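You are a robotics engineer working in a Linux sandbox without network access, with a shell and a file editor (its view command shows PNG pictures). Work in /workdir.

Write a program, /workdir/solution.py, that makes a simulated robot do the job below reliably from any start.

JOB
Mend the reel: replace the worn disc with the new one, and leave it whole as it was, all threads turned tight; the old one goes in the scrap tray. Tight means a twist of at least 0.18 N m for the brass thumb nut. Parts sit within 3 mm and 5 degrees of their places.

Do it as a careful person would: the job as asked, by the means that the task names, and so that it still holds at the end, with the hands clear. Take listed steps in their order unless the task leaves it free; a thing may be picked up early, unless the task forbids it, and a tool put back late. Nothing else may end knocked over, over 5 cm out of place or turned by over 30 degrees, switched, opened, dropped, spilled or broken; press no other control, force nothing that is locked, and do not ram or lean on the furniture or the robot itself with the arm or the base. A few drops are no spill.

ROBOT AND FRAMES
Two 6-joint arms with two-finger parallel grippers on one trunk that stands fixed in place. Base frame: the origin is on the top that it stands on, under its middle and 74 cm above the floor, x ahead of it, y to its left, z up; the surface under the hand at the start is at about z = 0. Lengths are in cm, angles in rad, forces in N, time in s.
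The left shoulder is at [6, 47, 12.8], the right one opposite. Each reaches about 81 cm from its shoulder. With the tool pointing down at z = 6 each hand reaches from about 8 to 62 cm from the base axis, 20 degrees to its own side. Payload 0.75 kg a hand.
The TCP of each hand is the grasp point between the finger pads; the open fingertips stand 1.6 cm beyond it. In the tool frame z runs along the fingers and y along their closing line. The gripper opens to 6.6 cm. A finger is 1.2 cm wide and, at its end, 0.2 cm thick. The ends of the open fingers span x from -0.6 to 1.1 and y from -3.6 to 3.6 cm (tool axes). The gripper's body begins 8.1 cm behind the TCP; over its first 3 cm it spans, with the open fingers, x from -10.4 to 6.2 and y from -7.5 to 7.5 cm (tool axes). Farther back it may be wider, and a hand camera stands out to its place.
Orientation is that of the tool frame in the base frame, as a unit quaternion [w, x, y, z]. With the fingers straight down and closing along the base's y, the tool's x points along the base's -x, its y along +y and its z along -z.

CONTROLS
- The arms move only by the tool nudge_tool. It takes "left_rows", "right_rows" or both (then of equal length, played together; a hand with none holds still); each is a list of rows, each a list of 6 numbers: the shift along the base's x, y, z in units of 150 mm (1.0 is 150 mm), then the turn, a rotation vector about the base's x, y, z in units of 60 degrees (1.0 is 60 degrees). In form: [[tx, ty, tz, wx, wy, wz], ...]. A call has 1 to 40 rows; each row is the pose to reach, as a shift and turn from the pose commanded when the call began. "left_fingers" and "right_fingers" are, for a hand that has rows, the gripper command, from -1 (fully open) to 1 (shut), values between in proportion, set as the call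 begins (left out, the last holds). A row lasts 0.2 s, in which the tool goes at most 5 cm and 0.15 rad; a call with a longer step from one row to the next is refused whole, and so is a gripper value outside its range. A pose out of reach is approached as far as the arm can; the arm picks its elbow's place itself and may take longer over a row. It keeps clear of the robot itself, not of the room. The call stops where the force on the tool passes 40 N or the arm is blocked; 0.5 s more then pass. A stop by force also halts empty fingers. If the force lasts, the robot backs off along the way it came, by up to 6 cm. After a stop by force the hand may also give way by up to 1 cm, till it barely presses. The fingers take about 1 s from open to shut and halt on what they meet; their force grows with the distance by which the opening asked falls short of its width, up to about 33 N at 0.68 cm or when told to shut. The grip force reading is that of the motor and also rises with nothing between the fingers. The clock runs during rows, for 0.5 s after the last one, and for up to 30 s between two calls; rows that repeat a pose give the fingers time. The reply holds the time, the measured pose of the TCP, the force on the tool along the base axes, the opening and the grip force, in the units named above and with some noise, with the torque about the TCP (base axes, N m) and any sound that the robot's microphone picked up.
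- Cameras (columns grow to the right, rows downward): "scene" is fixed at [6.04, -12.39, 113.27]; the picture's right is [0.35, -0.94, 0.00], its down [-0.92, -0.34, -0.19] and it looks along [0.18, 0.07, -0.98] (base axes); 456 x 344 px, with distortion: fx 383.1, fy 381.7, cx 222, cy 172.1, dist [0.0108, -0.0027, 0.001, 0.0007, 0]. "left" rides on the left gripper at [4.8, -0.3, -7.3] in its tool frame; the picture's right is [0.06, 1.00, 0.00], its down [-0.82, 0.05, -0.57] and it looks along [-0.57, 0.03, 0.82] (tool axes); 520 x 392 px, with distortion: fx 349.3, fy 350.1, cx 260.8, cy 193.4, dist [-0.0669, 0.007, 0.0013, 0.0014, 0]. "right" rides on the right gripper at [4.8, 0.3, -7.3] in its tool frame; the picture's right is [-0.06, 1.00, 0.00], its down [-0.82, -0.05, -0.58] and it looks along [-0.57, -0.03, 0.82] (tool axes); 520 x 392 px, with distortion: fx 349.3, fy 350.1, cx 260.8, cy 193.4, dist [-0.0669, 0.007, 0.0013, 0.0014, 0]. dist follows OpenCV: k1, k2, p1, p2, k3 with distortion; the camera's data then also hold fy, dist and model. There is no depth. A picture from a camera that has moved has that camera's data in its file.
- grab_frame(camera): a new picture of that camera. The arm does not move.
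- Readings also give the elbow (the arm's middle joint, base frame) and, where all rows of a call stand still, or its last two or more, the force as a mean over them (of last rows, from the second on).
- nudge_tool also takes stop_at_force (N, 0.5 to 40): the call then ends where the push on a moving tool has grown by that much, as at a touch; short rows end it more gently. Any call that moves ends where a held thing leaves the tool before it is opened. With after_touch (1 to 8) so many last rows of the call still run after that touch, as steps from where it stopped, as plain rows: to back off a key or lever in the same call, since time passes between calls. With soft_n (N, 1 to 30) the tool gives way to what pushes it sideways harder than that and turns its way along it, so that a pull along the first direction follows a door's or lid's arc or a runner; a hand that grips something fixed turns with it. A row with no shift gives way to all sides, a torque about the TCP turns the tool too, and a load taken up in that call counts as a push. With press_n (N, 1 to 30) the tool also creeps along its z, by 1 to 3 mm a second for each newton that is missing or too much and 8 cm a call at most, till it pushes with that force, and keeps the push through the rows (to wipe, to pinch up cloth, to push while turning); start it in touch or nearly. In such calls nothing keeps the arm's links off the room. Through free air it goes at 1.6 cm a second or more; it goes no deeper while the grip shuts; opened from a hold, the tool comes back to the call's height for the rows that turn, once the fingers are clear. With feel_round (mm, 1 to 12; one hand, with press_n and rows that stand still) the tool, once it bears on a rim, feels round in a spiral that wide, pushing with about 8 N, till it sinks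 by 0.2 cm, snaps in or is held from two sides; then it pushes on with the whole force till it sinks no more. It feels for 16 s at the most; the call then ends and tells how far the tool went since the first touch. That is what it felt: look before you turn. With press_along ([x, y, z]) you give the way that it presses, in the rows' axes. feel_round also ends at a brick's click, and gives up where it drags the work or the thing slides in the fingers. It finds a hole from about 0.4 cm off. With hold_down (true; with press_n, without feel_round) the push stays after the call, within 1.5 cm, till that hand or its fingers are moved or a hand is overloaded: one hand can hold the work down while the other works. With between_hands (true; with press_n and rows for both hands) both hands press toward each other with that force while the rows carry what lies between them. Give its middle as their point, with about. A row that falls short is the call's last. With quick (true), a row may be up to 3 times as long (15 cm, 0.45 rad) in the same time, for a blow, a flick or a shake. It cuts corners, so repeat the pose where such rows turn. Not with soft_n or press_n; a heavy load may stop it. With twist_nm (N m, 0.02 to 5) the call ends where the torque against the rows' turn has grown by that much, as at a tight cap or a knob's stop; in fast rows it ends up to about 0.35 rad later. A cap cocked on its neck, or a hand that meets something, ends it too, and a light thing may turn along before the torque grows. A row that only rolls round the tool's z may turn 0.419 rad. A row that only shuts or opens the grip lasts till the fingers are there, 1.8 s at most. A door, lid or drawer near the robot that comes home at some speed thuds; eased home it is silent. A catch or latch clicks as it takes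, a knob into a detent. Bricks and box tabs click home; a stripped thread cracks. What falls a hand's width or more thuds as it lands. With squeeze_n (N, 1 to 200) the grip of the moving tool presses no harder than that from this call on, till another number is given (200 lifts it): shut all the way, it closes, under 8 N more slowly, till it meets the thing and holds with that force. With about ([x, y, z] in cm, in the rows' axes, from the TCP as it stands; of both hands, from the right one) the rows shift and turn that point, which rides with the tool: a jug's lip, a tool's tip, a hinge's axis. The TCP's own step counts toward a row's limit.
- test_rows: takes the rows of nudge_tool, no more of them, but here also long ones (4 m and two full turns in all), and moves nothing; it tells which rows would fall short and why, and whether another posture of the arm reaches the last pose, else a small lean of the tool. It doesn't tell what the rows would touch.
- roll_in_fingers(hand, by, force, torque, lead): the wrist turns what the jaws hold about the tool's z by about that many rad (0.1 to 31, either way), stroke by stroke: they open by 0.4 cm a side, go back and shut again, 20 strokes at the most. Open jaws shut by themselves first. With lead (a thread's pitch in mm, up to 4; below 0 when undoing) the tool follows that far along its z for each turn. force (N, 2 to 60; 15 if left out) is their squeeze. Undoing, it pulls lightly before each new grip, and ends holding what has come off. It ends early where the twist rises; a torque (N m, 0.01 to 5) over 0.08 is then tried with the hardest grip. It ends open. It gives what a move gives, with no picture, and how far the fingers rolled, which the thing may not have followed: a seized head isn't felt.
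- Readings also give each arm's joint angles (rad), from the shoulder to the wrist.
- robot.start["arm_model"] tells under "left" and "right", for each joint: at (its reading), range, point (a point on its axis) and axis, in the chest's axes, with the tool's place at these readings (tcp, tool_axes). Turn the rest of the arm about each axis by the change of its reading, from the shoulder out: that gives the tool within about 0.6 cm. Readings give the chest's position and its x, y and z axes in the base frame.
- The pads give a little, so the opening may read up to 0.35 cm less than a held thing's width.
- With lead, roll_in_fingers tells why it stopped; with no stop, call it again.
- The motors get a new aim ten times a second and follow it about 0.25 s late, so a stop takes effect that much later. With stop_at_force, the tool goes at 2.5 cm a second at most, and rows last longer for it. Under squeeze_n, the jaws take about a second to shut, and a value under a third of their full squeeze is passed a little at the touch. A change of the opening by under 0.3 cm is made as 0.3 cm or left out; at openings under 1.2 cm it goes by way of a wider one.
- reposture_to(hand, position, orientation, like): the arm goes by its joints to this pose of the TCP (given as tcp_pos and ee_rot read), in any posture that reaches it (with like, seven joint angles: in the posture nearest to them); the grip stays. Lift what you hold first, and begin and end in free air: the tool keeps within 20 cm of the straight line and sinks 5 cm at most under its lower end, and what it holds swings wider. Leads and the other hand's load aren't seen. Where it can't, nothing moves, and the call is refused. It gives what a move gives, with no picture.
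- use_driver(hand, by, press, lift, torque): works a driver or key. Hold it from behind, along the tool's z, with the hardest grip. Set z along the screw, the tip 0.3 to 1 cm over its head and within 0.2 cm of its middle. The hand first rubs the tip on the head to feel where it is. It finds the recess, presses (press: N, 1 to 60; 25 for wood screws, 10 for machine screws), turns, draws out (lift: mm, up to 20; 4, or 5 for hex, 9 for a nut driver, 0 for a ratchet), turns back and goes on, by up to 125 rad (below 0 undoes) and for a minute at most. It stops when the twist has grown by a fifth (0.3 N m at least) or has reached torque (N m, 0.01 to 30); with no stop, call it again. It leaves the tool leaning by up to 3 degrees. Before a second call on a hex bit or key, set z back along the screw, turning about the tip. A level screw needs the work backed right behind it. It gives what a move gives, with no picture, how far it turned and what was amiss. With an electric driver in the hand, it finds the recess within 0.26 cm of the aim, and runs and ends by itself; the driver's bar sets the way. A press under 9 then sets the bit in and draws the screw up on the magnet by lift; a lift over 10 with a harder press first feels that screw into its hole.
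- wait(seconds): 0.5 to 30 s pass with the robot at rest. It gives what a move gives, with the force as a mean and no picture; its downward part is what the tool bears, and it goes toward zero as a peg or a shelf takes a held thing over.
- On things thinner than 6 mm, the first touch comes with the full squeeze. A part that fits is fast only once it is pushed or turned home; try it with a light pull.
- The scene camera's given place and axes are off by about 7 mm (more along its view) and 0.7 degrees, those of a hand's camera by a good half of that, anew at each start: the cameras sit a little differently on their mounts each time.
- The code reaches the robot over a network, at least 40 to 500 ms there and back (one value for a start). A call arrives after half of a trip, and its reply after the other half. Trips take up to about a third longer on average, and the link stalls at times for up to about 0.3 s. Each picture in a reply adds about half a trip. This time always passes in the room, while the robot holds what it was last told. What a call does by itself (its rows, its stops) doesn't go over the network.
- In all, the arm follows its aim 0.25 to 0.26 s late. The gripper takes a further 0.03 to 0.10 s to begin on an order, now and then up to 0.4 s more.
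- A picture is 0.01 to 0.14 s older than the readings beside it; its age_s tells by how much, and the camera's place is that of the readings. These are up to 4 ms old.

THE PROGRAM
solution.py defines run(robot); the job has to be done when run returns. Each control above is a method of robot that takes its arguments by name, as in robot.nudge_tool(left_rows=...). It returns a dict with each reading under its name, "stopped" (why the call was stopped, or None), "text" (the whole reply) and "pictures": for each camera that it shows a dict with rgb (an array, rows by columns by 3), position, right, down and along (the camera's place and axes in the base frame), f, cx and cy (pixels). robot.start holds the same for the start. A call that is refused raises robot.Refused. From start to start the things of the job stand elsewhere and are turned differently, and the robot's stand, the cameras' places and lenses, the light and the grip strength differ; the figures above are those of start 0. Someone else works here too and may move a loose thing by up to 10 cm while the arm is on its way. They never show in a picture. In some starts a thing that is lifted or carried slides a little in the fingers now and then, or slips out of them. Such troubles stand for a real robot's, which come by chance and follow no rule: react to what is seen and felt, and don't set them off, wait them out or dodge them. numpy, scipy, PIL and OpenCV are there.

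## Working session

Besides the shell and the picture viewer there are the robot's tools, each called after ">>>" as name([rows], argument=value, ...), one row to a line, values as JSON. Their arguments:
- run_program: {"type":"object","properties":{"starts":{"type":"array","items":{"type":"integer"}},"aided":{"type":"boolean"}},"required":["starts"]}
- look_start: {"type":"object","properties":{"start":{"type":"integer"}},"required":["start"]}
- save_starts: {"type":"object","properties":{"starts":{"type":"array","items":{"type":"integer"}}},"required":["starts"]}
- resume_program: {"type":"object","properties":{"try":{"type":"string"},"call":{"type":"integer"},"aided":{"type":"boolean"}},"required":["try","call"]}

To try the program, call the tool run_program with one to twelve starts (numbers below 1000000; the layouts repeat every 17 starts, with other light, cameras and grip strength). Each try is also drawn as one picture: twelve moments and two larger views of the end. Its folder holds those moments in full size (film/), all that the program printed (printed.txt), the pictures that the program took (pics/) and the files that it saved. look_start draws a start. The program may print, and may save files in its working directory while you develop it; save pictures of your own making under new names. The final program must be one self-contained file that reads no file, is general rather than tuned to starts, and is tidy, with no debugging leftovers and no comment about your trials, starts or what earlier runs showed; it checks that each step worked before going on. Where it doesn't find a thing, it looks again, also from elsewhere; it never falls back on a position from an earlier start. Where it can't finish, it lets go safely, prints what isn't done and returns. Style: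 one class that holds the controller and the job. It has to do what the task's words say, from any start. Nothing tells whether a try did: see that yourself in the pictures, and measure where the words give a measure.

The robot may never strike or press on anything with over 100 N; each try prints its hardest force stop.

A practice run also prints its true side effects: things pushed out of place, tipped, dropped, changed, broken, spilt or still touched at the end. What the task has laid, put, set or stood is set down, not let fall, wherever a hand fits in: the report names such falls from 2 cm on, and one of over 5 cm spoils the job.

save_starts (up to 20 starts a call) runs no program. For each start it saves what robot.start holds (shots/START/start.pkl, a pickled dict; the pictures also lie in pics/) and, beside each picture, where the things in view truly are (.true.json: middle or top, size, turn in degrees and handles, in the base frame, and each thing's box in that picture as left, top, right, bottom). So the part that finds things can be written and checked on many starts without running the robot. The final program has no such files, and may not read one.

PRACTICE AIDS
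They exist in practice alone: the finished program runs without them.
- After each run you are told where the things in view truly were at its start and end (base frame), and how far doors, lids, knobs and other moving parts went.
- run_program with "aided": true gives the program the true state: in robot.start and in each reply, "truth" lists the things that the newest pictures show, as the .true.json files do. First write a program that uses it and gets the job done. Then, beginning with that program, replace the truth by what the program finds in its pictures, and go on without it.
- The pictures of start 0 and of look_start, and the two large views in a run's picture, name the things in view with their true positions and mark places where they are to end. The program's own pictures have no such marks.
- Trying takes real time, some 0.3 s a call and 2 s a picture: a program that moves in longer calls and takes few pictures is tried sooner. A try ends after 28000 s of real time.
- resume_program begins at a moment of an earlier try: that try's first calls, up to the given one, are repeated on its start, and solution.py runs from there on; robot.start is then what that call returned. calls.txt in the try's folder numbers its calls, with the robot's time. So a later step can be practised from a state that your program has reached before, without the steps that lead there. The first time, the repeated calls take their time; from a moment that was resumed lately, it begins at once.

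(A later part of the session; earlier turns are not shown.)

View /workdir/viz/sc_a.png

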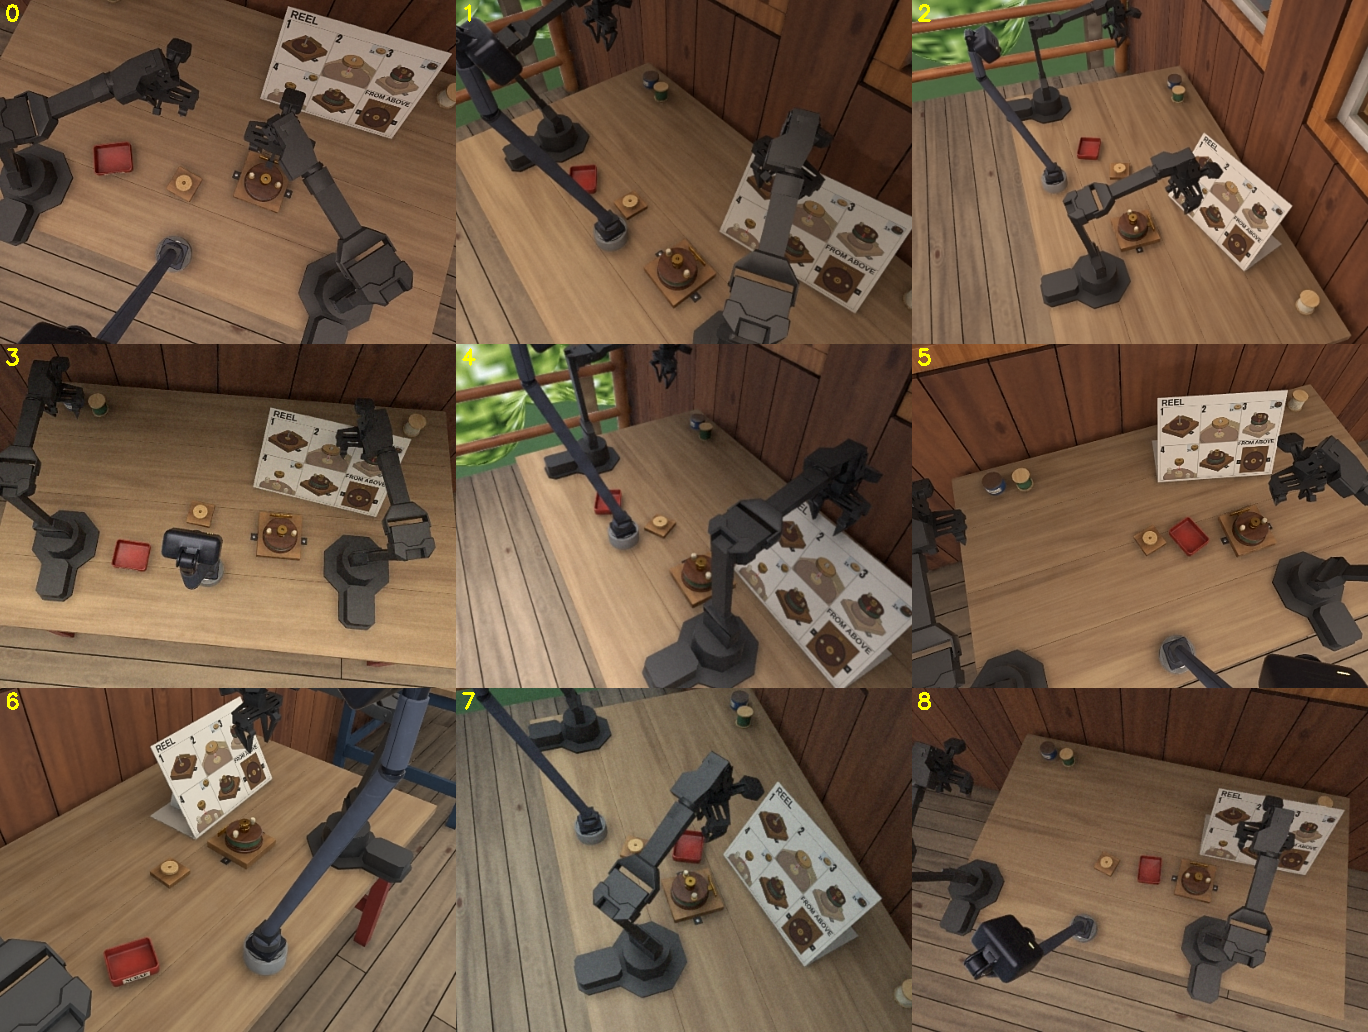

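View /workdir/viz/sc_b.png

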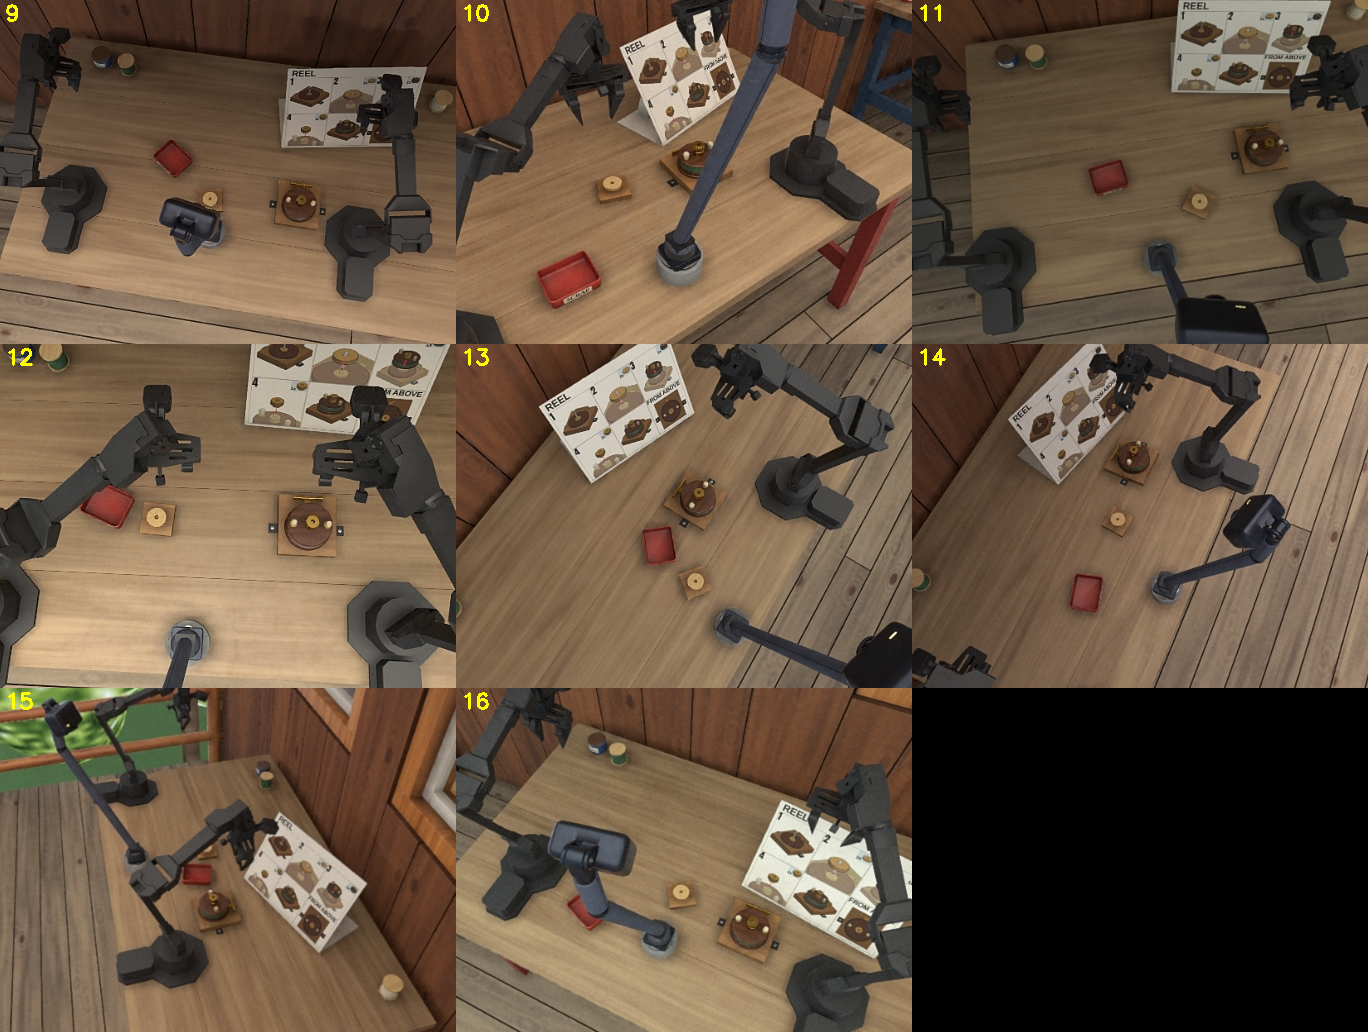

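```bash
cd /workdir; mkdir -p dev; cat > dev/base.py <<'EOF'
import numpy as np, cv2, pickle, time
from scipy.spatial.transform import Rotation as Rot
np.set_printoptions(precision=2, suppress=True, linewidth=160)
DOWN = np.array([[-1.,0,0],[0,1,0],[0,0,-1]])
def rotv(v): return Rot.from_rotvec(v).as_matrix()
def Rz(a): return rotv([0,0,np.radians(a)])
def Ry(a): return rotv([0,np.radians(a),0])
def Rx(a): return rotv([np.radians(a),0,0])
class Dev:
    def __init__(s, robot):
        s.r=robot; s.last=dict(robot.start); s.n=0; s.log=[]
        s.truth=robot.start.get('truth')
    def take(s, rep):
        s.last.update(rep); return rep
    def pose(s,h='right'):
        q=s.last[h+'_ee_rot']
        return np.array(s.last[h+'_tcp_pos'],float), Rot.from_quat([q[1],q[2],q[3],q[0]]).as_matrix()
    def rows(s,dp,dr,step=3.0,astep=0.12,hold=0):
        n=int(max(1,np.ceil(np.linalg.norm(dp)/step),np.ceil(np.linalg.norm(dr)/astep)))
        rows=[list(map(float,np.r_[dp/15*k/n,dr/np.radians(60)*k/n])) for k in range(1,n+1)]
        return rows+[rows[-1]]*hold
    def nudge(s,dp,dr=(0,0,0),h='right',fingers=None,step=3.0,hold=0,**kw):
        a={h+'_rows':s.rows(np.array(dp,float),np.array(dr,float),step,hold=hold)}
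        if fingers is not None: a[h+'_fingers']=fingers
        rep=s.take(s.r.nudge_tool(**a,**kw))
        return rep
    def goto(s,p,R=None,h='right',it=1,**kw):
        for i in range(it):
            p0,R0=s.pose(h)
            dr=np.zeros(3) if R is None else Rot.from_matrix(R@R0.T).as_rotvec()
            rep=s.nudge(np.array(p)-p0,dr,h,**kw)
        s.show('goto %s'%np.round(p,2),h)
        return rep
    def show(s,tag,h='right'):
        l=s.last
        print(tag,'| t',l['t'],'p',l[h+'_tcp_pos'],'q',l[h+'_ee_rot'],'F',l[h+'_wrist_force'],'T',l[h+'_wrist_torque'],'w',l[h+'_width'],'gf',l[h+'_gripper_force'],'stop',l['stopped'])
    def snap(s,name,cam='right'):
        rep=s.r.grab_frame(camera=cam)
        pic=rep['pictures'][cam]
        d={k:v for k,v in s.last.items() if k not in('pictures','arm_model')}
        d.update({k:v for k,v in rep.items() if k!='pictures'})
        d['pic']=pic
        pickle.dump(d,open(f'{name}.pkl','wb'))
        cv2.imwrite(f'{name}.png',pic['rgb'][:,:,::-1])
        return rep
    def thing(s,name):
        for t in s.r.start['truth']['things'] if isinstance(s.r.start['truth'],dict) else s.r.start['truth']:
            if t['name']==name: return t
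EOF
cat > dev/e1.py <<'EOF'
def run(robot):
    d=Dev(robot)
    print(robot.start['truth'])
    print([a for a in dir(robot) if not a.startswith('_')])
    rep=d.goto([31,-24,30],DOWN)
    print(rep['text']); print(rep.keys(), rep['pictures'].keys())
    d.goto([44,-28,27],Ry(-20)@DOWN)
    rep=d.snap('leaf0'); print(rep['text']); print(rep.keys())
    for i,(y,z,x) in enumerate([(-17,21,53),(-28,21,53),(-39,21,53),(-39,13,47),(-28,13,47),(-17,13,47)]):
        d.goto([x,y,z],Ry(-10)@DOWN)
        d.snap(f'leaf{i+1}')
    d.goto([35,-17,25],DOWN)
    d.goto([28,-17,22],Ry(35)@DOWN); d.snap('reel0')
    d.goto([28,-17,14],Ry(35)@DOWN); d.snap('reel1')
    d.goto([28,-17,14],DOWN,it=2); d.snap('reel2')
    d.goto([22,-17,16],DOWN,it=2); d.snap('reel3')
    d.goto([16,-17,16],DOWN); d.goto([16,-17,8],Ry(-20)@DOWN); d.snap('reel4')
    d.goto([16,-17,18],DOWN)
    d.goto([20,4.8,18],DOWN); d.goto([18,4.8,8],DOWN,it=2); d.snap('disc0')
    d.goto([20,4.8,7],Ry(30)@DOWN,it=2); d.snap('disc1')
    d.goto([22,0,22],DOWN)
EOF
cat dev/base.py dev/e1.py > solution.py
```

```text
(no output)
```

>>> run_program(starts=[0], aided=true)

```text
start 0: the program ran to its end; ended at 40 s after 38 calls; force stops 0; side effects: none; picture: runs/002_start0/film.png
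truly, at the start (base frame, cm): new disc middle [19.9, 4.8, 2.7], turned -99.0 degrees; walnut spool middle [28.0, -17.0, 6.1], turned -90.0 degrees; brass thumb nut middle [28.0, -17.0, 8.9], turned -90.0 degrees; scrap top [19.7, 27.4, 0.4], turned -63.0 degrees; spares block middle [19.9, 4.8, 1.6], turned -99.0 degrees; scrap tray middle [19.7, 27.4, 1.4], turned -63.0 degrees; reel leaflet middle [63.9, -28.1, 13.3], turned -88.0 degrees
truly, at the end (base frame, cm): new disc middle [19.9, 4.8, 2.7], turned -99.0 degrees; walnut spool middle [28.0, -17.0, 6.1], turned -90.0 degrees; brass thumb nut middle [28.0, -17.0, 8.9], turned -90.0 degrees; scrap top [19.7, 27.4, 0.4], turned -63.0 degrees; spares block middle [19.9, 4.8, 1.6], turned -99.0 degrees; scrap tray middle [19.7, 27.4, 1.4], turned -63.0 degrees
one
goto [ 53 -28  21] | t 7.2 p [53.37, -28.0, 20.49] q [0.081, 0.002, 0.997, 0.0] F [8.4, 3.5, 2.7] T [-0.03, 0.04, -0.1] w 6.6 gf 0.0 stop None
goto [ 53 -39  21] | t 9.0 p [52.85, -39.08, 21.05] q [0.084, 0.001, 0.996, 0.004] F [8.1, 1.3, 1.9] T [-0.04, 0.0, -0.07] w 6.6 gf 0.0 stop None
goto [ 47 -39  13] | t 10.7 p [46.63, -38.92, 13.22] q [0.09, -0.004, 0.996, -0.001] F [5.6, 0.7, 1.3] T [0.04, 0.03, 0.05] w 6.6 gf 0.0 stop None
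goto [ 47 -28  13] | t 12.5 p [46.48, -28.27, 13.54] q [0.093, -0.005, 0.996, 0.0] F [-5.0, -3.0, -1.1] T [0.05, -0.02, 0.05] w 6.6 gf 0.0 stop None
goto [ 47 -17  13] | t 14.2 p [47.01, -17.2, 12.68] q [0.088, -0.001, 0.996, -0.002] F [-4.6, -4.8, -1.7] T [0.0, 0.04, 0.07] w 6.6 gf 0.1 stop None
goto [ 35 -17  25] | t 16.5 p [35.94, -16.58, 24.35] q [-0.004, 0.005, 1.0, -0.012] F [-0.2, 0.3, -2.1] T [0.03, -0.05, 0.06] w 6.6 gf 0.0 stop None
goto [ 28 -17  22] | t 18.4 p [27.74, -16.81, 23.31] q [-0.286, 0.005, 0.958, 0.013] F [1.0, 0.6, 1.3] T [0.05, -0.05, 0.02] w 6.6 gf 0.1 stop None
goto [ 28 -17  14] | t 20.1 p [27.68, -17.02, 14.25] q [-0.305, 0.005, 0.952, -0.001] F [0.2, 0.2, 1.6] T [-0.02, 0.09, -0.07] w 6.6 gf 0.1 stop None
goto [ 28 -17  14] | t 23.1 p [27.93, -17.09, 13.78] q [0.003, 0.0, 1.0, -0.003] F [3.1, 4.0, -1.1] T [0.05, 0.02, 0.05] w 6.6 gf 0.1 stop None
goto [ 22 -17  16] | t 25.6 p [21.81, -17.01, 15.95] q [-0.004, 0.003, 1.0, -0.001] F [1.9, 4.8, 1.4] T [-0.05, 0.0, -0.07] w 6.6 gf 0.1 stop None
goto [ 16 -17  16] | t 26.9 p [16.2, -16.9, 16.17] q [0.001, 0.0, 1.0, 0.003] F [1.9, 4.7, 1.4] T [0.01, 0.05, 0.11] w 6.6 gf 0.2 stop None
goto [ 16 -17   8] | t 28.3 p [15.72, -17.45, 8.51] q [0.174, -0.001, 0.985, 0.005] F [0.8, 0.2, 2.6] T [-0.08, 0.02, 0.04] w 6.6 gf 0.1 stop None
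goto [ 16 -17  18] | t 30.0 p [16.08, -16.92, 17.18] q [0.004, 0.0, 1.0, -0.012] F [-1.2, -0.7, -1.7] T [0.04, -0.04, -0.06] w 6.6 gf 0.0 stop None
goto [20.   4.8 18. ] | t 32.3 p [20.83, 4.43, 17.75] q [-0.003, 0.012, 1.0, -0.002] F [-2.7, -15.1, -4.4] T [0.69, 0.16, -0.48] w 6.6 gf 0.1 stop None
goto [18.   4.8  8. ] | t 34.6 p [17.62, 4.82, 7.88] q [0.003, -0.003, 1.0, 0.003] F [3.0, 9.5, -0.6] T [-0.02, 0.01, 0.05] w 6.6 gf 0.0 stop None
goto [20.   4.8  7. ] | t 37.5 p [20.02, 4.8, 7.03] q [-0.262, 0.0, 0.965, 0.002] F [-5.1, -10.0, 0.1] T [-0.06, 0.0, -0.06] w 6.6 gf 0.1 stop None
goto [22  0 22] | t 39.6 p [22.08, 0.67, 20.6] q [-0.009, -0.01, 1.0, -0.012] F [-0.1, 0.3, -2.4] T [0.05, 0.03, 0.11] w 6.6 gf 0.1 stop None
```

```bash
cd /workdir; ls runs/002_start0 runs/002_start0/*/ | head -80; head -c 5000 runs/002_start0/printed.txt; cat runs/002_start0/calls.txt | head -8 | cut -c1-300
```

```text
runs/002_start0:
calls.txt
disc0.pkl
disc0.png
disc1.pkl
disc1.png
film
film.png
leaf0.pkl
leaf0.png
leaf1.pkl
leaf1.png
leaf2.pkl
leaf2.png
leaf3.pkl
leaf3.png
leaf4.pkl
leaf4.png
leaf5.pkl
leaf5.png
leaf6.pkl
leaf6.png
pics
printed.txt
reel0.pkl
reel0.png
reel1.pkl
reel1.png
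reel2.pkl
reel2.png
reel3.pkl
reel3.png
reel4.pkl
reel4.png
solution.py

runs/002_start0/film/:
00_0s.png
01_5s.png
02_5s.png
03_11s.png
04_16s.png
05_22s.png
06_22s.png
07_28s.png
08_34s.png
09_40s.png
10_40s.png
11_40s.png

runs/002_start0/pics/:
000_left.json
000_left.png
000_right.json
000_right.png
000_scene.json
000_scene.png
003_right.json
003_right.png
006_right.json
006_right.png
008_right.json
008_right.png
010_right.json
010_right.png
013_right.json
013_right.png
015_right.json
015_right.png
017_right.json
017_right.png
021_right.json
021_right.png
023_right.json
023_right.png
027_right.json
027_right.png
030_right.json
030_right.png
034_right.json
[{'name': 'new disc', 'centre': [19.9, 4.8, 2.7], 'size': [4.8, 4.8, 0.9], 'yaw': -99.0, 'tilt': 0, 'foot_top_z': [2.2, 3.1]}, {'name': 'walnut spool', 'centre': [28.0, -17.0, 6.1], 'size': [10.4, 10.4, 5.0], 'yaw': -90.0, 'tilt': 0, 'foot_top_z': [3.6, 8.6]}, {'name': 'brass thumb nut', 'centre': [28.0, -17.0, 8.9], 'size': [3.0, 3.0, 1.8], 'yaw': -90.0, 'tilt': 0, 'foot_top_z': [8.0, 9.8]}, {'name': 'scrap', 'top': [19.7, 27.4, 0.4], 'size': [10.4, 8.4], 'yaw': -63.0}, {'name': 'spares block', 'centre': [19.9, 4.8, 1.6], 'size': [8.0, 8.0, 3.2], 'yaw': -99.0, 'tilt': 0, 'foot_top_z': [0.0, 3.2]}, {'name': 'scrap tray', 'centre': [19.7, 27.4, 1.4], 'size': [11.0, 9.0, 2.8], 'yaw': -63.0, 'tilt': 0, 'foot_top_z': [0.0, 2.8]}, {'name': 'reel leaflet', 'centre': [63.9, -28.1, 13.3], 'size': [42.0, 19.3, 26.5], 'yaw': -88.0, 'tilt': 0, 'foot_top_z': [0.0, 26.5]}]
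['Refused', 'start']
goto [ 31 -24  30] | t 1.4 p [31.24, -23.58, 30.16] q [-0.003, 0.002, 1.0, -0.002] F [4.0, 5.3, 3.1] T [0.07, 0.02, -0.09] w 6.6 gf 0.1 stop None
t: 1.4
left_tcp_pos: [33.49, 11.35, 24.62]
left_ee_rot: [-0.004, 0.003, 1.0, 0.007]
left_wrist_force: [2.0, -1.3, 1.5]
left_wrist_torque: [0.03, 0.08, 0.0]
left_width: 6.6
left_gripper_force: 0.0
left_joint angles: [0.915, 0.351, 0.0, 1.031, 0.0, 1.777, 0.908]
left_elbow: [15.7, 34.41, 38.88]
right_tcp_pos: [31.24, -23.58, 30.16]
right_ee_rot: [-0.003, 0.002, 1.0, -0.002]
right_wrist_force: [4.0, 5.3, 3.1]
right_wrist_torque: [0.07, 0.02, -0.09]
right_width: 6.6
right_gripper_force: 0.1
right_joint angles: [0.747, -0.017, 0.0, 1.344, 0.002, 1.822, 0.75]
right_elbow: [10.01, -43.28, 42.91]
right joints allow a turn about the tool's z of: [2.269, -3.665]
chest position: [0.02, -0.01, 12.8]
chest axes: [[1.0, 0.0, 0.0], [0.0, 1.0, 0.0], [0.0, 0.0, 1.0]]
dict_keys(['stopped', 'text', 't', 'left_tcp_pos', 'left_ee_rot', 'left_wrist_force', 'left_wrist_torque', 'left_width', 'left_gripper_force', 'left_joint angles', 'left_elbow', 'right_tcp_pos', 'right_ee_rot', 'right_wrist_force', 'right_wrist_torque', 'right_width', 'right_gripper_force', 'right_joint angles', 'right_elbow', "right joints allow a turn about the tool's z of", 'chest position', 'chest axes', 'truth', 'pictures']) dict_keys([])
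goto [ 44 -28  27] | t 3.1 p [43.34, -28.12, 27.56] q [0.177, -0.003, 0.984, 0.009] F [0.5, -0.1, 3.4] T [0.0, 0.06, -0.07] w 6.6 gf 0.2 stop None
taken
dict_keys(['stopped', 'text', 'taken', 'truth', 'pictures'])
goto [ 53 -17  21] | t 5.5 p [53.5, -17.35, 20.07] q [0.084, 0.001, 0.996, -0.007] F [-8.7, -6.1, -3.9] T [-0.03, -0.08, -0.02] w 6.6 gf 0.2 stop None
goto [ 53 -28  21] | t 7.2 p [53.37, -28.0, 20.49] q [0.081, 0.002, 0.997, 0.0] F [8.4, 3.5, 2.7] T [-0.03, 0.04, -0.1] w 6.6 gf 0.0 stop None
goto [ 53 -39  21] | t 9.0 p [52.85, -39.08, 21.05] q [0.084, 0.001, 0.996, 0.004] F [8.1, 1.3, 1.9] T [-0.04, 0.0, -0.07] w 6.6 gf 0.0 stop None
goto [ 47 -39  13] | t 10.7 p [46.63, -38.92, 13.22] q [0.09, -0.004, 0.996, -0.001] F [5.6, 0.7, 1.3] T [0.04, 0.03, 0.05] w 6.6 gf 0.0 stop None
goto [ 47 -28  13] | t 12.5 p [46.48, -28.27, 13.54] q [0.093, -0.005, 0.996, 0.0] F [-5.0, -3.0, -1.1] T [0.05, -0.02, 0.05] w 6.6 gf 0.0 stop None
goto [ 47 -17  13] | t 14.2 p [47.01, -17.2, 12.68] q [0.088, -0.001, 0.996, -0.002] F [-4.6, -4.8, -1.7] T [0.0, 0.04, 0.07] w 6.6 gf 0.1 stop None
goto [ 35 -17  25] | t 16.5 p [35.94, -16.58, 24.35] q [-0.004, 0.005, 1.0, -0.012] F [-0.2, 0.3, -2.1] T [0.03, -0.05, 0.06] w 6.6 gf 0.0 stop None
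goto [ 28 -17  22] | t 18.4 p [27.74, -16.81, 23.31] q [-0.286, 0.005, 0.958, 0.013] F [1.0, 0.6, 1.3] T [0.05, -0.05, 0.02] w 6.6 gf 0.1 stop None
goto [ 28 -17  14] | t 20.1 p [27.68, -17.02, 14.25] q [-0.305, 0.005, 0.952, -0.001] F [0.2, 0.2, 1.6] T [-0.02, 0.09, -0.07] w 6.6 gf 0.1 stop None
goto [ 28 -17  14] | t 23.1 p [27.93, -17.09, 13.78] q [0.003, 0.0, 1.0, -0.003] F [3.1, 4.0, -1.1] T [0.05, 0.02, 0.05] w 6.6 gf 0.1 stop None
goto [ 22 -17  16] | t 25.6 p [21.81, -17.01, 15.95] q [-0.004, 0.003, 1.0, -0.001] F [1.9, 4.8, 1.4] T [-0.05, 0.0, -0.07] w 6.6 gf 0.1 stop None
goto [ 16 -17  16] | t 26.9 p [16.2, -16.9, 16.17] q [0.001, 0.0, 1.0, 0.003] F [1.9, 4.7, 1.4] T [0.01, 0.05, 0.11] w 6.6 gf 0.2 stop None
goto [ 16 -17   8] | t 28.3 p [15.72, -17.45, 8.51] q [0.174, -0.001, 0.985, 0.005] F [0.8, 0.2, 2.6] T [-0.08, 0.02, 0.04] w 6.6 gf 0.1 stop None
goto [ 16 -17  18] | t 30.0 p [16.08, -16.92, 17.18] q [0.004, 0.0, 1.0, -0.012] F [-1.2, -0.7, -1.7] T [0.04, -0.04, -0.06] w 6.6 gf 0.0 stop None
goto [20.   4.8 18. ] | t 32.3 p [20.83, 4.43, 17.75] q [-0.003, 0.012, 1.0, -0.002] F [-2.7, -15.1, -4.4] T [0.69, 0.16, -0.48] w 6.6 gf 0.1 stop None
goto [18.   4.8  8. ] | t 34.6 p [17.62, 4.82, 7.88] q [0.003, -0.003, 1.0, 0.003] F [3.0, 9.5, -0.6] T [-0.02, 0.01, 0.05] w 6.6 gf 0.0 stop None
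goto [20.   4.8  7. ] | t 37.5 p [20.02, 4.8, 7.03] q [-0.262, 0.0, 0.965, 0.002] F [-5.1, -10.0, 0.1] T [-0.06, 0.0, -0.06] w 6.6 gf 0.1 stop None
goto [22  0 22] | t 39.6 p [22.01 1.4 s nudge_tool
2 3.1 s nudge_tool
3 3.3 s grab_frame
4 5.5 s nudge_tool
5 5.6 s grab_frame
6 7.2 s nudge_tool
7 7.4 s grab_frame
8 9.0 s nudge_tool
```

View /workdir/runs/002_start0/film.png

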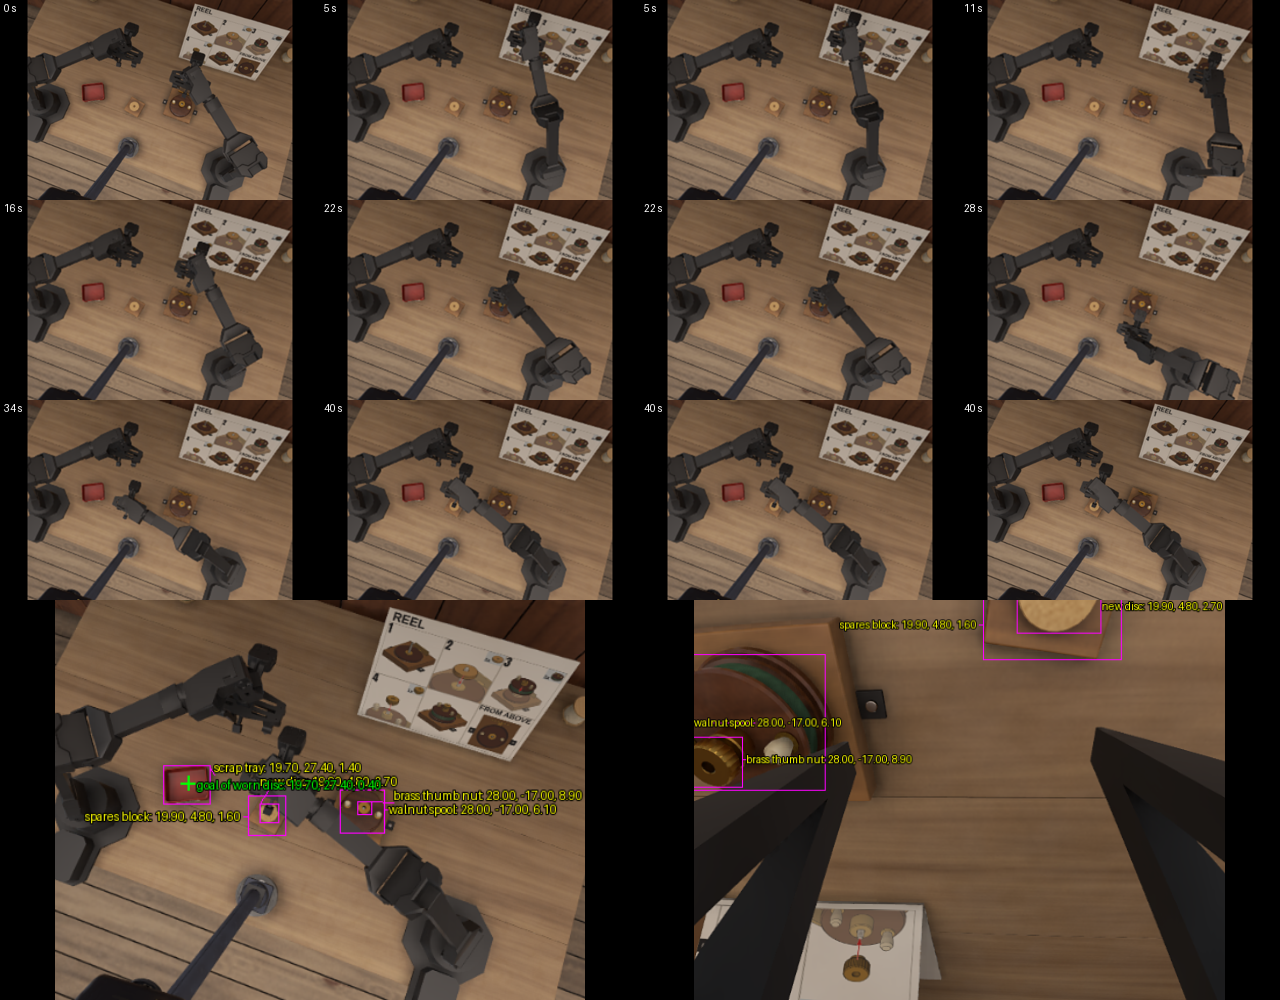

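```bash
cd /workdir; cat > dev/mont.py <<'EOF'
import sys, cv2, numpy as np
def mont(files,out,cols=3,scale=1.0,rot=False,label=True,crop=None,gain=1.0):
    ims=[]
    for f in files:
        im=cv2.imread(f) if isinstance(f,str) else f
        if crop: im=im[crop[1]:crop[3],crop[0]:crop[2]]
        if rot: im=im[::-1,::-1].copy()
        if gain!=1: im=np.clip(im*gain,0,255).astype(np.uint8)
        if scale!=1: im=cv2.resize(im,None,fx=scale,fy=scale,interpolation=cv2.INTER_CUBIC if scale>1 else cv2.INTER_AREA)
        im=im.copy()
        if label and isinstance(f,str): cv2.putText(im,'/'.join(f.split('/')[-2:]).replace('.png',''),(4,14),0,0.45,(0,255,255),1)
        ims.append(im)
    H=max(i.shape[0] for i in ims);W=max(i.shape[1] for i in ims)
    ims=[cv2.copyMakeBorder(i,0,H-i.shape[0],0,W-i.shape[1],0) for i in ims]
    while len(ims)%cols: ims.append(np.zeros_like(ims[0]))
    cv2.imwrite(out,np.vstack([np.hstack(ims[i:i+cols]) for i in range(0,len(ims),cols)]))
if __name__=='__main__':
    import argparse
    a=argparse.ArgumentParser();a.add_argument('files',nargs='+');a.add_argument('-o',default='viz/m.png');a.add_argument('-c',type=int,default=3);a.add_argument('-s',type=float,default=1);a.add_argument('-r',action='store_true');a.add_argument('-g',type=float,default=1);a.add_argument('--crop',type=int,nargs=4)
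    a=a.parse_args();mont(a.files,a.o,a.c,a.s,a.r,crop=a.crop,gain=a.g)
EOF
R=runs/002_start0; python3 dev/mont.py $R/leaf[1-6].png -r -o viz/a.png; python3 dev/mont.py $R/reel[1-4].png $R/disc?.png -o viz/b.png -g 1.3
```

```text
(no output)
```

View /workdir/viz/a.png

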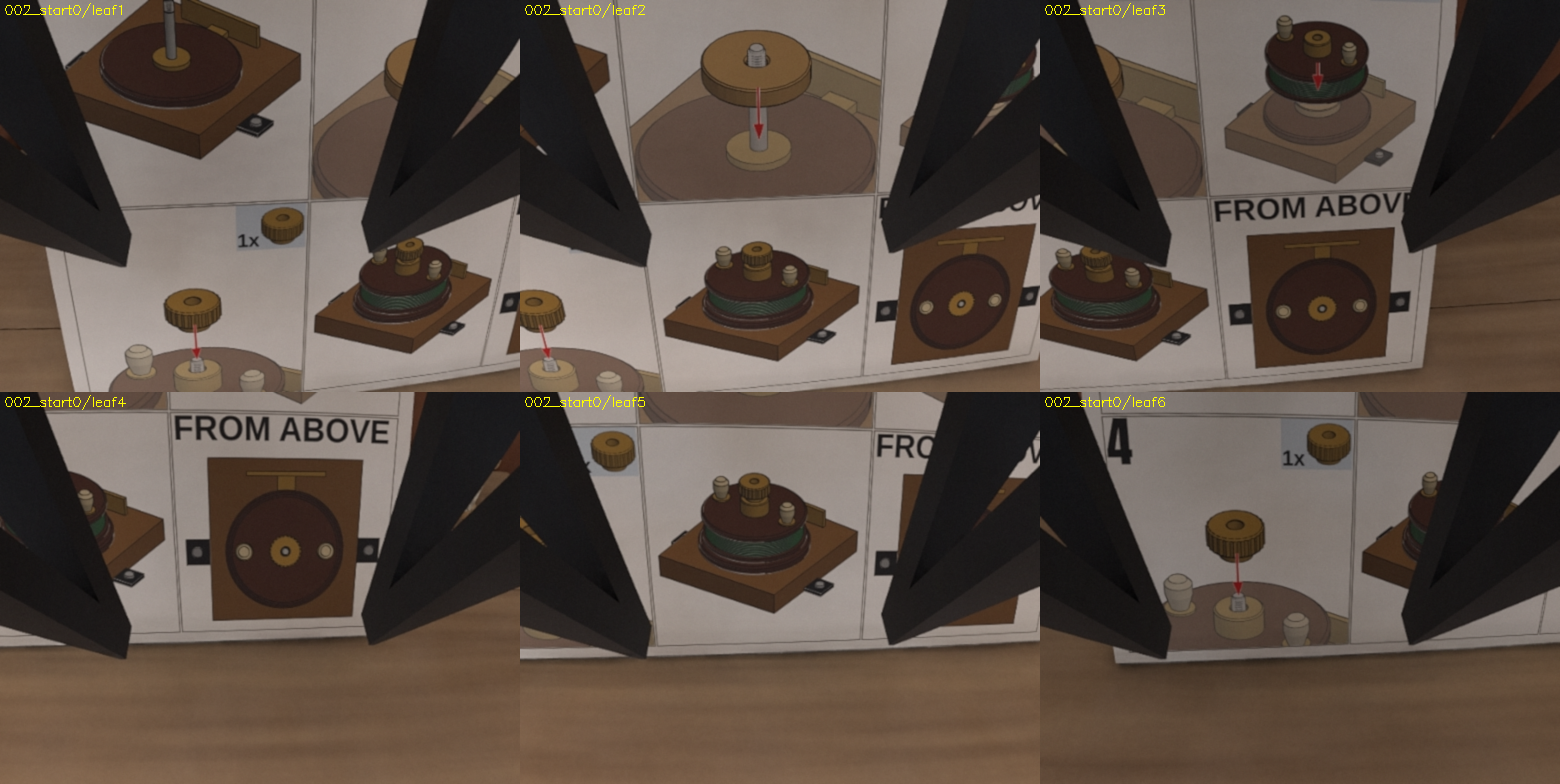

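View /workdir/viz/b.png

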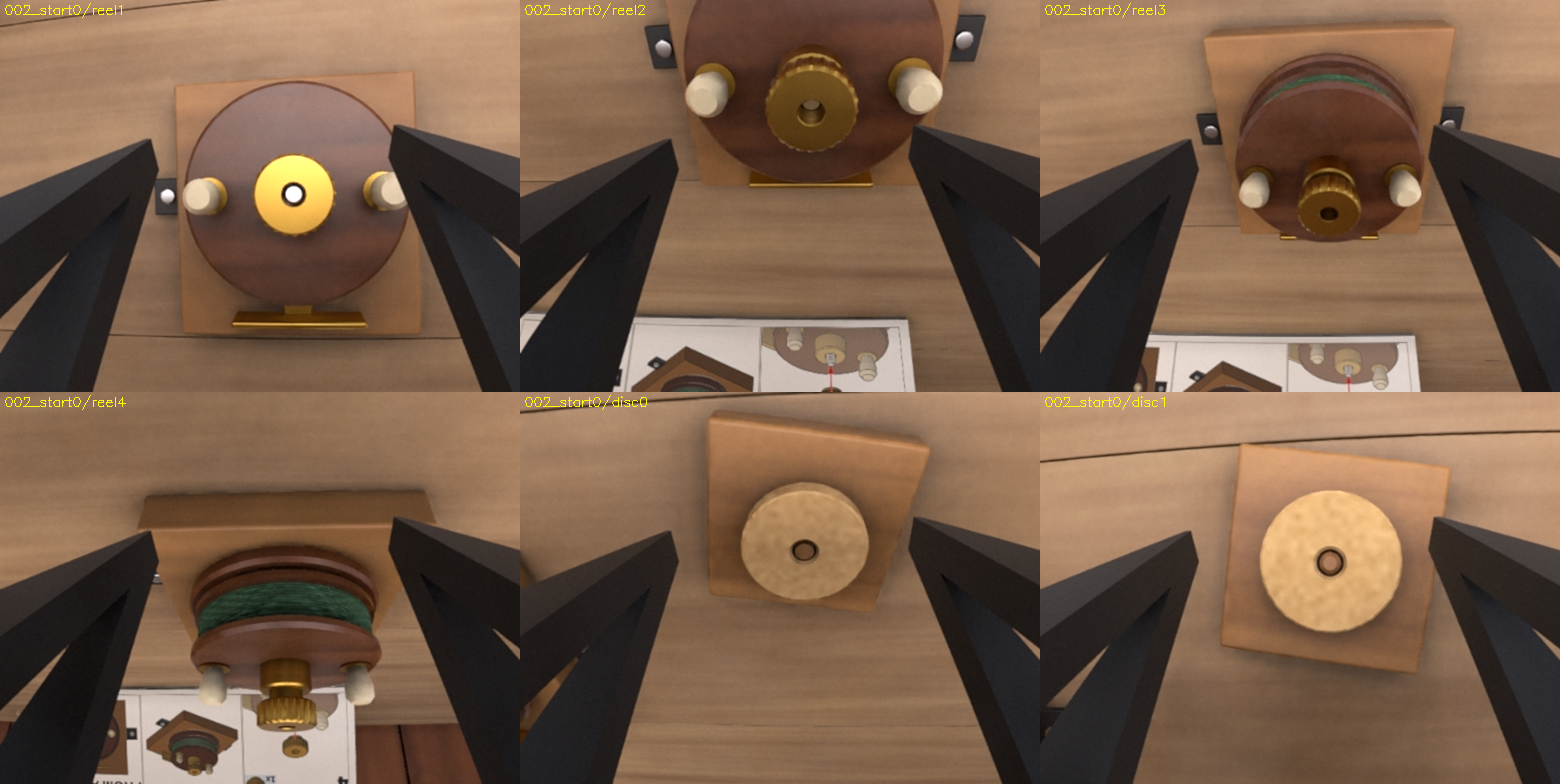

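```bash
cd /workdir; cat > dev/geo.py <<'EOF'
import numpy as np, cv2, pickle
from scipy.spatial.transform import Rotation as Rot
np.set_printoptions(precision=2, suppress=True, linewidth=160)
def load(f): return pickle.load(open(f,'rb'))
def camRt(pic):
    R=np.array([pic['right'],pic['down'],pic['along']],float).T
    u,_,v=np.linalg.svd(R); return u@v, np.array(pic['position'],float)
def proj(pic,P,Rt=None):
    R,t=Rt if Rt is not None else camRt(pic)
    q=(np.atleast_2d(P)-t)@R
    x,y=q[:,0]/q[:,2],q[:,1]/q[:,2]
    k1,k2,p1,p2,k3=pic['dist']; r2=x*x+y*y; g=1+k1*r2+k2*r2*r2+k3*r2**3
    xd=x*g+2*p1*x*y+p2*(r2+2*x*x); yd=y*g+p1*(r2+2*y*y)+2*p2*x*y
    return np.c_[pic['f']*xd+pic['cx'],pic['fy']*yd+pic['cy']]
def circle(c,r,z,n=90):
    a=np.linspace(0,2*np.pi,n,endpoint=False); return np.c_[c[0]+r*np.cos(a),c[1]+r*np.sin(a),np.full(n,z)]
def draw(im,uv,s=1,col=(0,255,0),r=0):
    for u,v in uv:
        if abs(u)<1e4 and abs(v)<1e4: cv2.circle(im,(int(round((u+.5)*s-.5)),int(round((v+.5)*s-.5))),r,col,-1)
EOF
python3 - <<'EOF'
import sys; sys.path.insert(0,'dev')
from geo import *; from mont import mont
ims=[]
for n in ['reel1','reel2','reel3','reel4','disc0','disc1']:
    d=load(f'runs/002_start0/{n}.pkl'); p=d['pic']; im=p['rgb'][:,:,::-1].copy()
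    print(n,p['position'],d['right_joint angles'])
    for c,r,z in [((28,-17),1.5,9.8),((28,-17),5.2,6.6),((19.9,4.8),2.4,3.1)]:
        draw(im,proj(p,circle(c,r,z)),r=1)
    ims.append(im)
mont(ims,'viz/a.png')
EOF
```

```text
reel1 [ 28.09 -16.57  22.95] [0.733, 0.354, 0.0, 1.499, 0.408, 1.759, 0.724]
reel2 [ 23.17 -16.63  21.06] [0.944, 0.082, 0.0, 1.775, -0.009, 1.288, 0.946]
reel3 [ 17.15 -16.62  23.28] [1.082, -0.037, 0.0, 1.845, 0.007, 1.339, 1.086]
reel4 [  8.84 -17.19  13.66] [1.471, -0.065, 0.0, 2.19, -0.412, 1.009, 1.689]
disc0 [12.87  5.13 15.15] [1.353, 0.674, 0.0, 1.054, -0.003, 1.407, 1.344]
disc1 [19.63  5.14 15.77] [1.134, 0.901, 0.0, 0.754, 0.483, 1.71, 1.147]
```

View /workdir/viz/a.png

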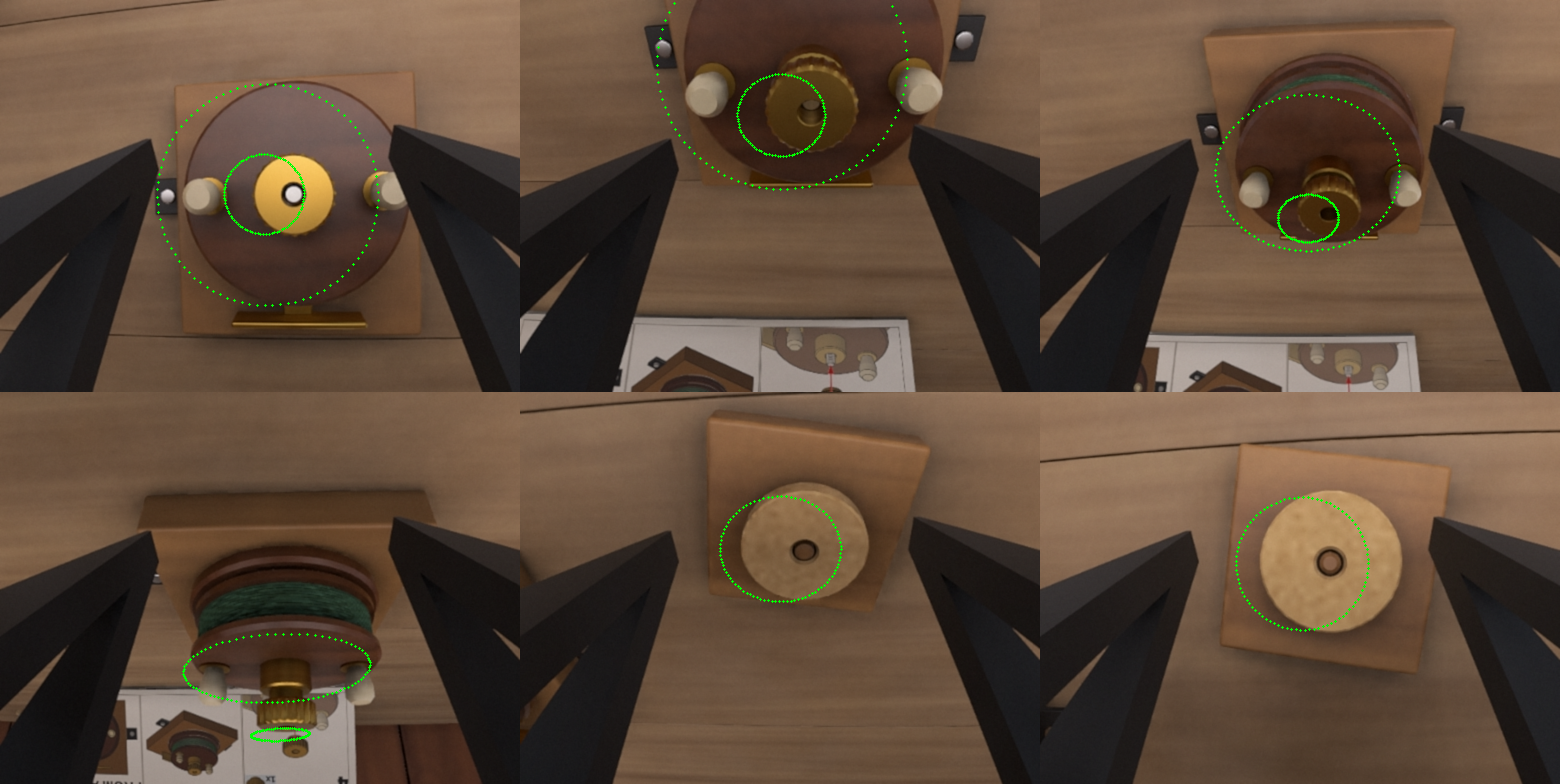

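```bash
cd /workdir; R=runs/002_start0; python3 dev/mont.py $R/reel1.png $R/reel3.png -c 2 -s 2.4 --crop 130 10 450 350 -g 1.4 -o viz/a.png; python3 dev/mont.py $R/reel4.png -s 3.5 -c 1 --crop 120 80 460 360 -g 1.6 -r -o viz/b.png
```

```text
(no output)
```

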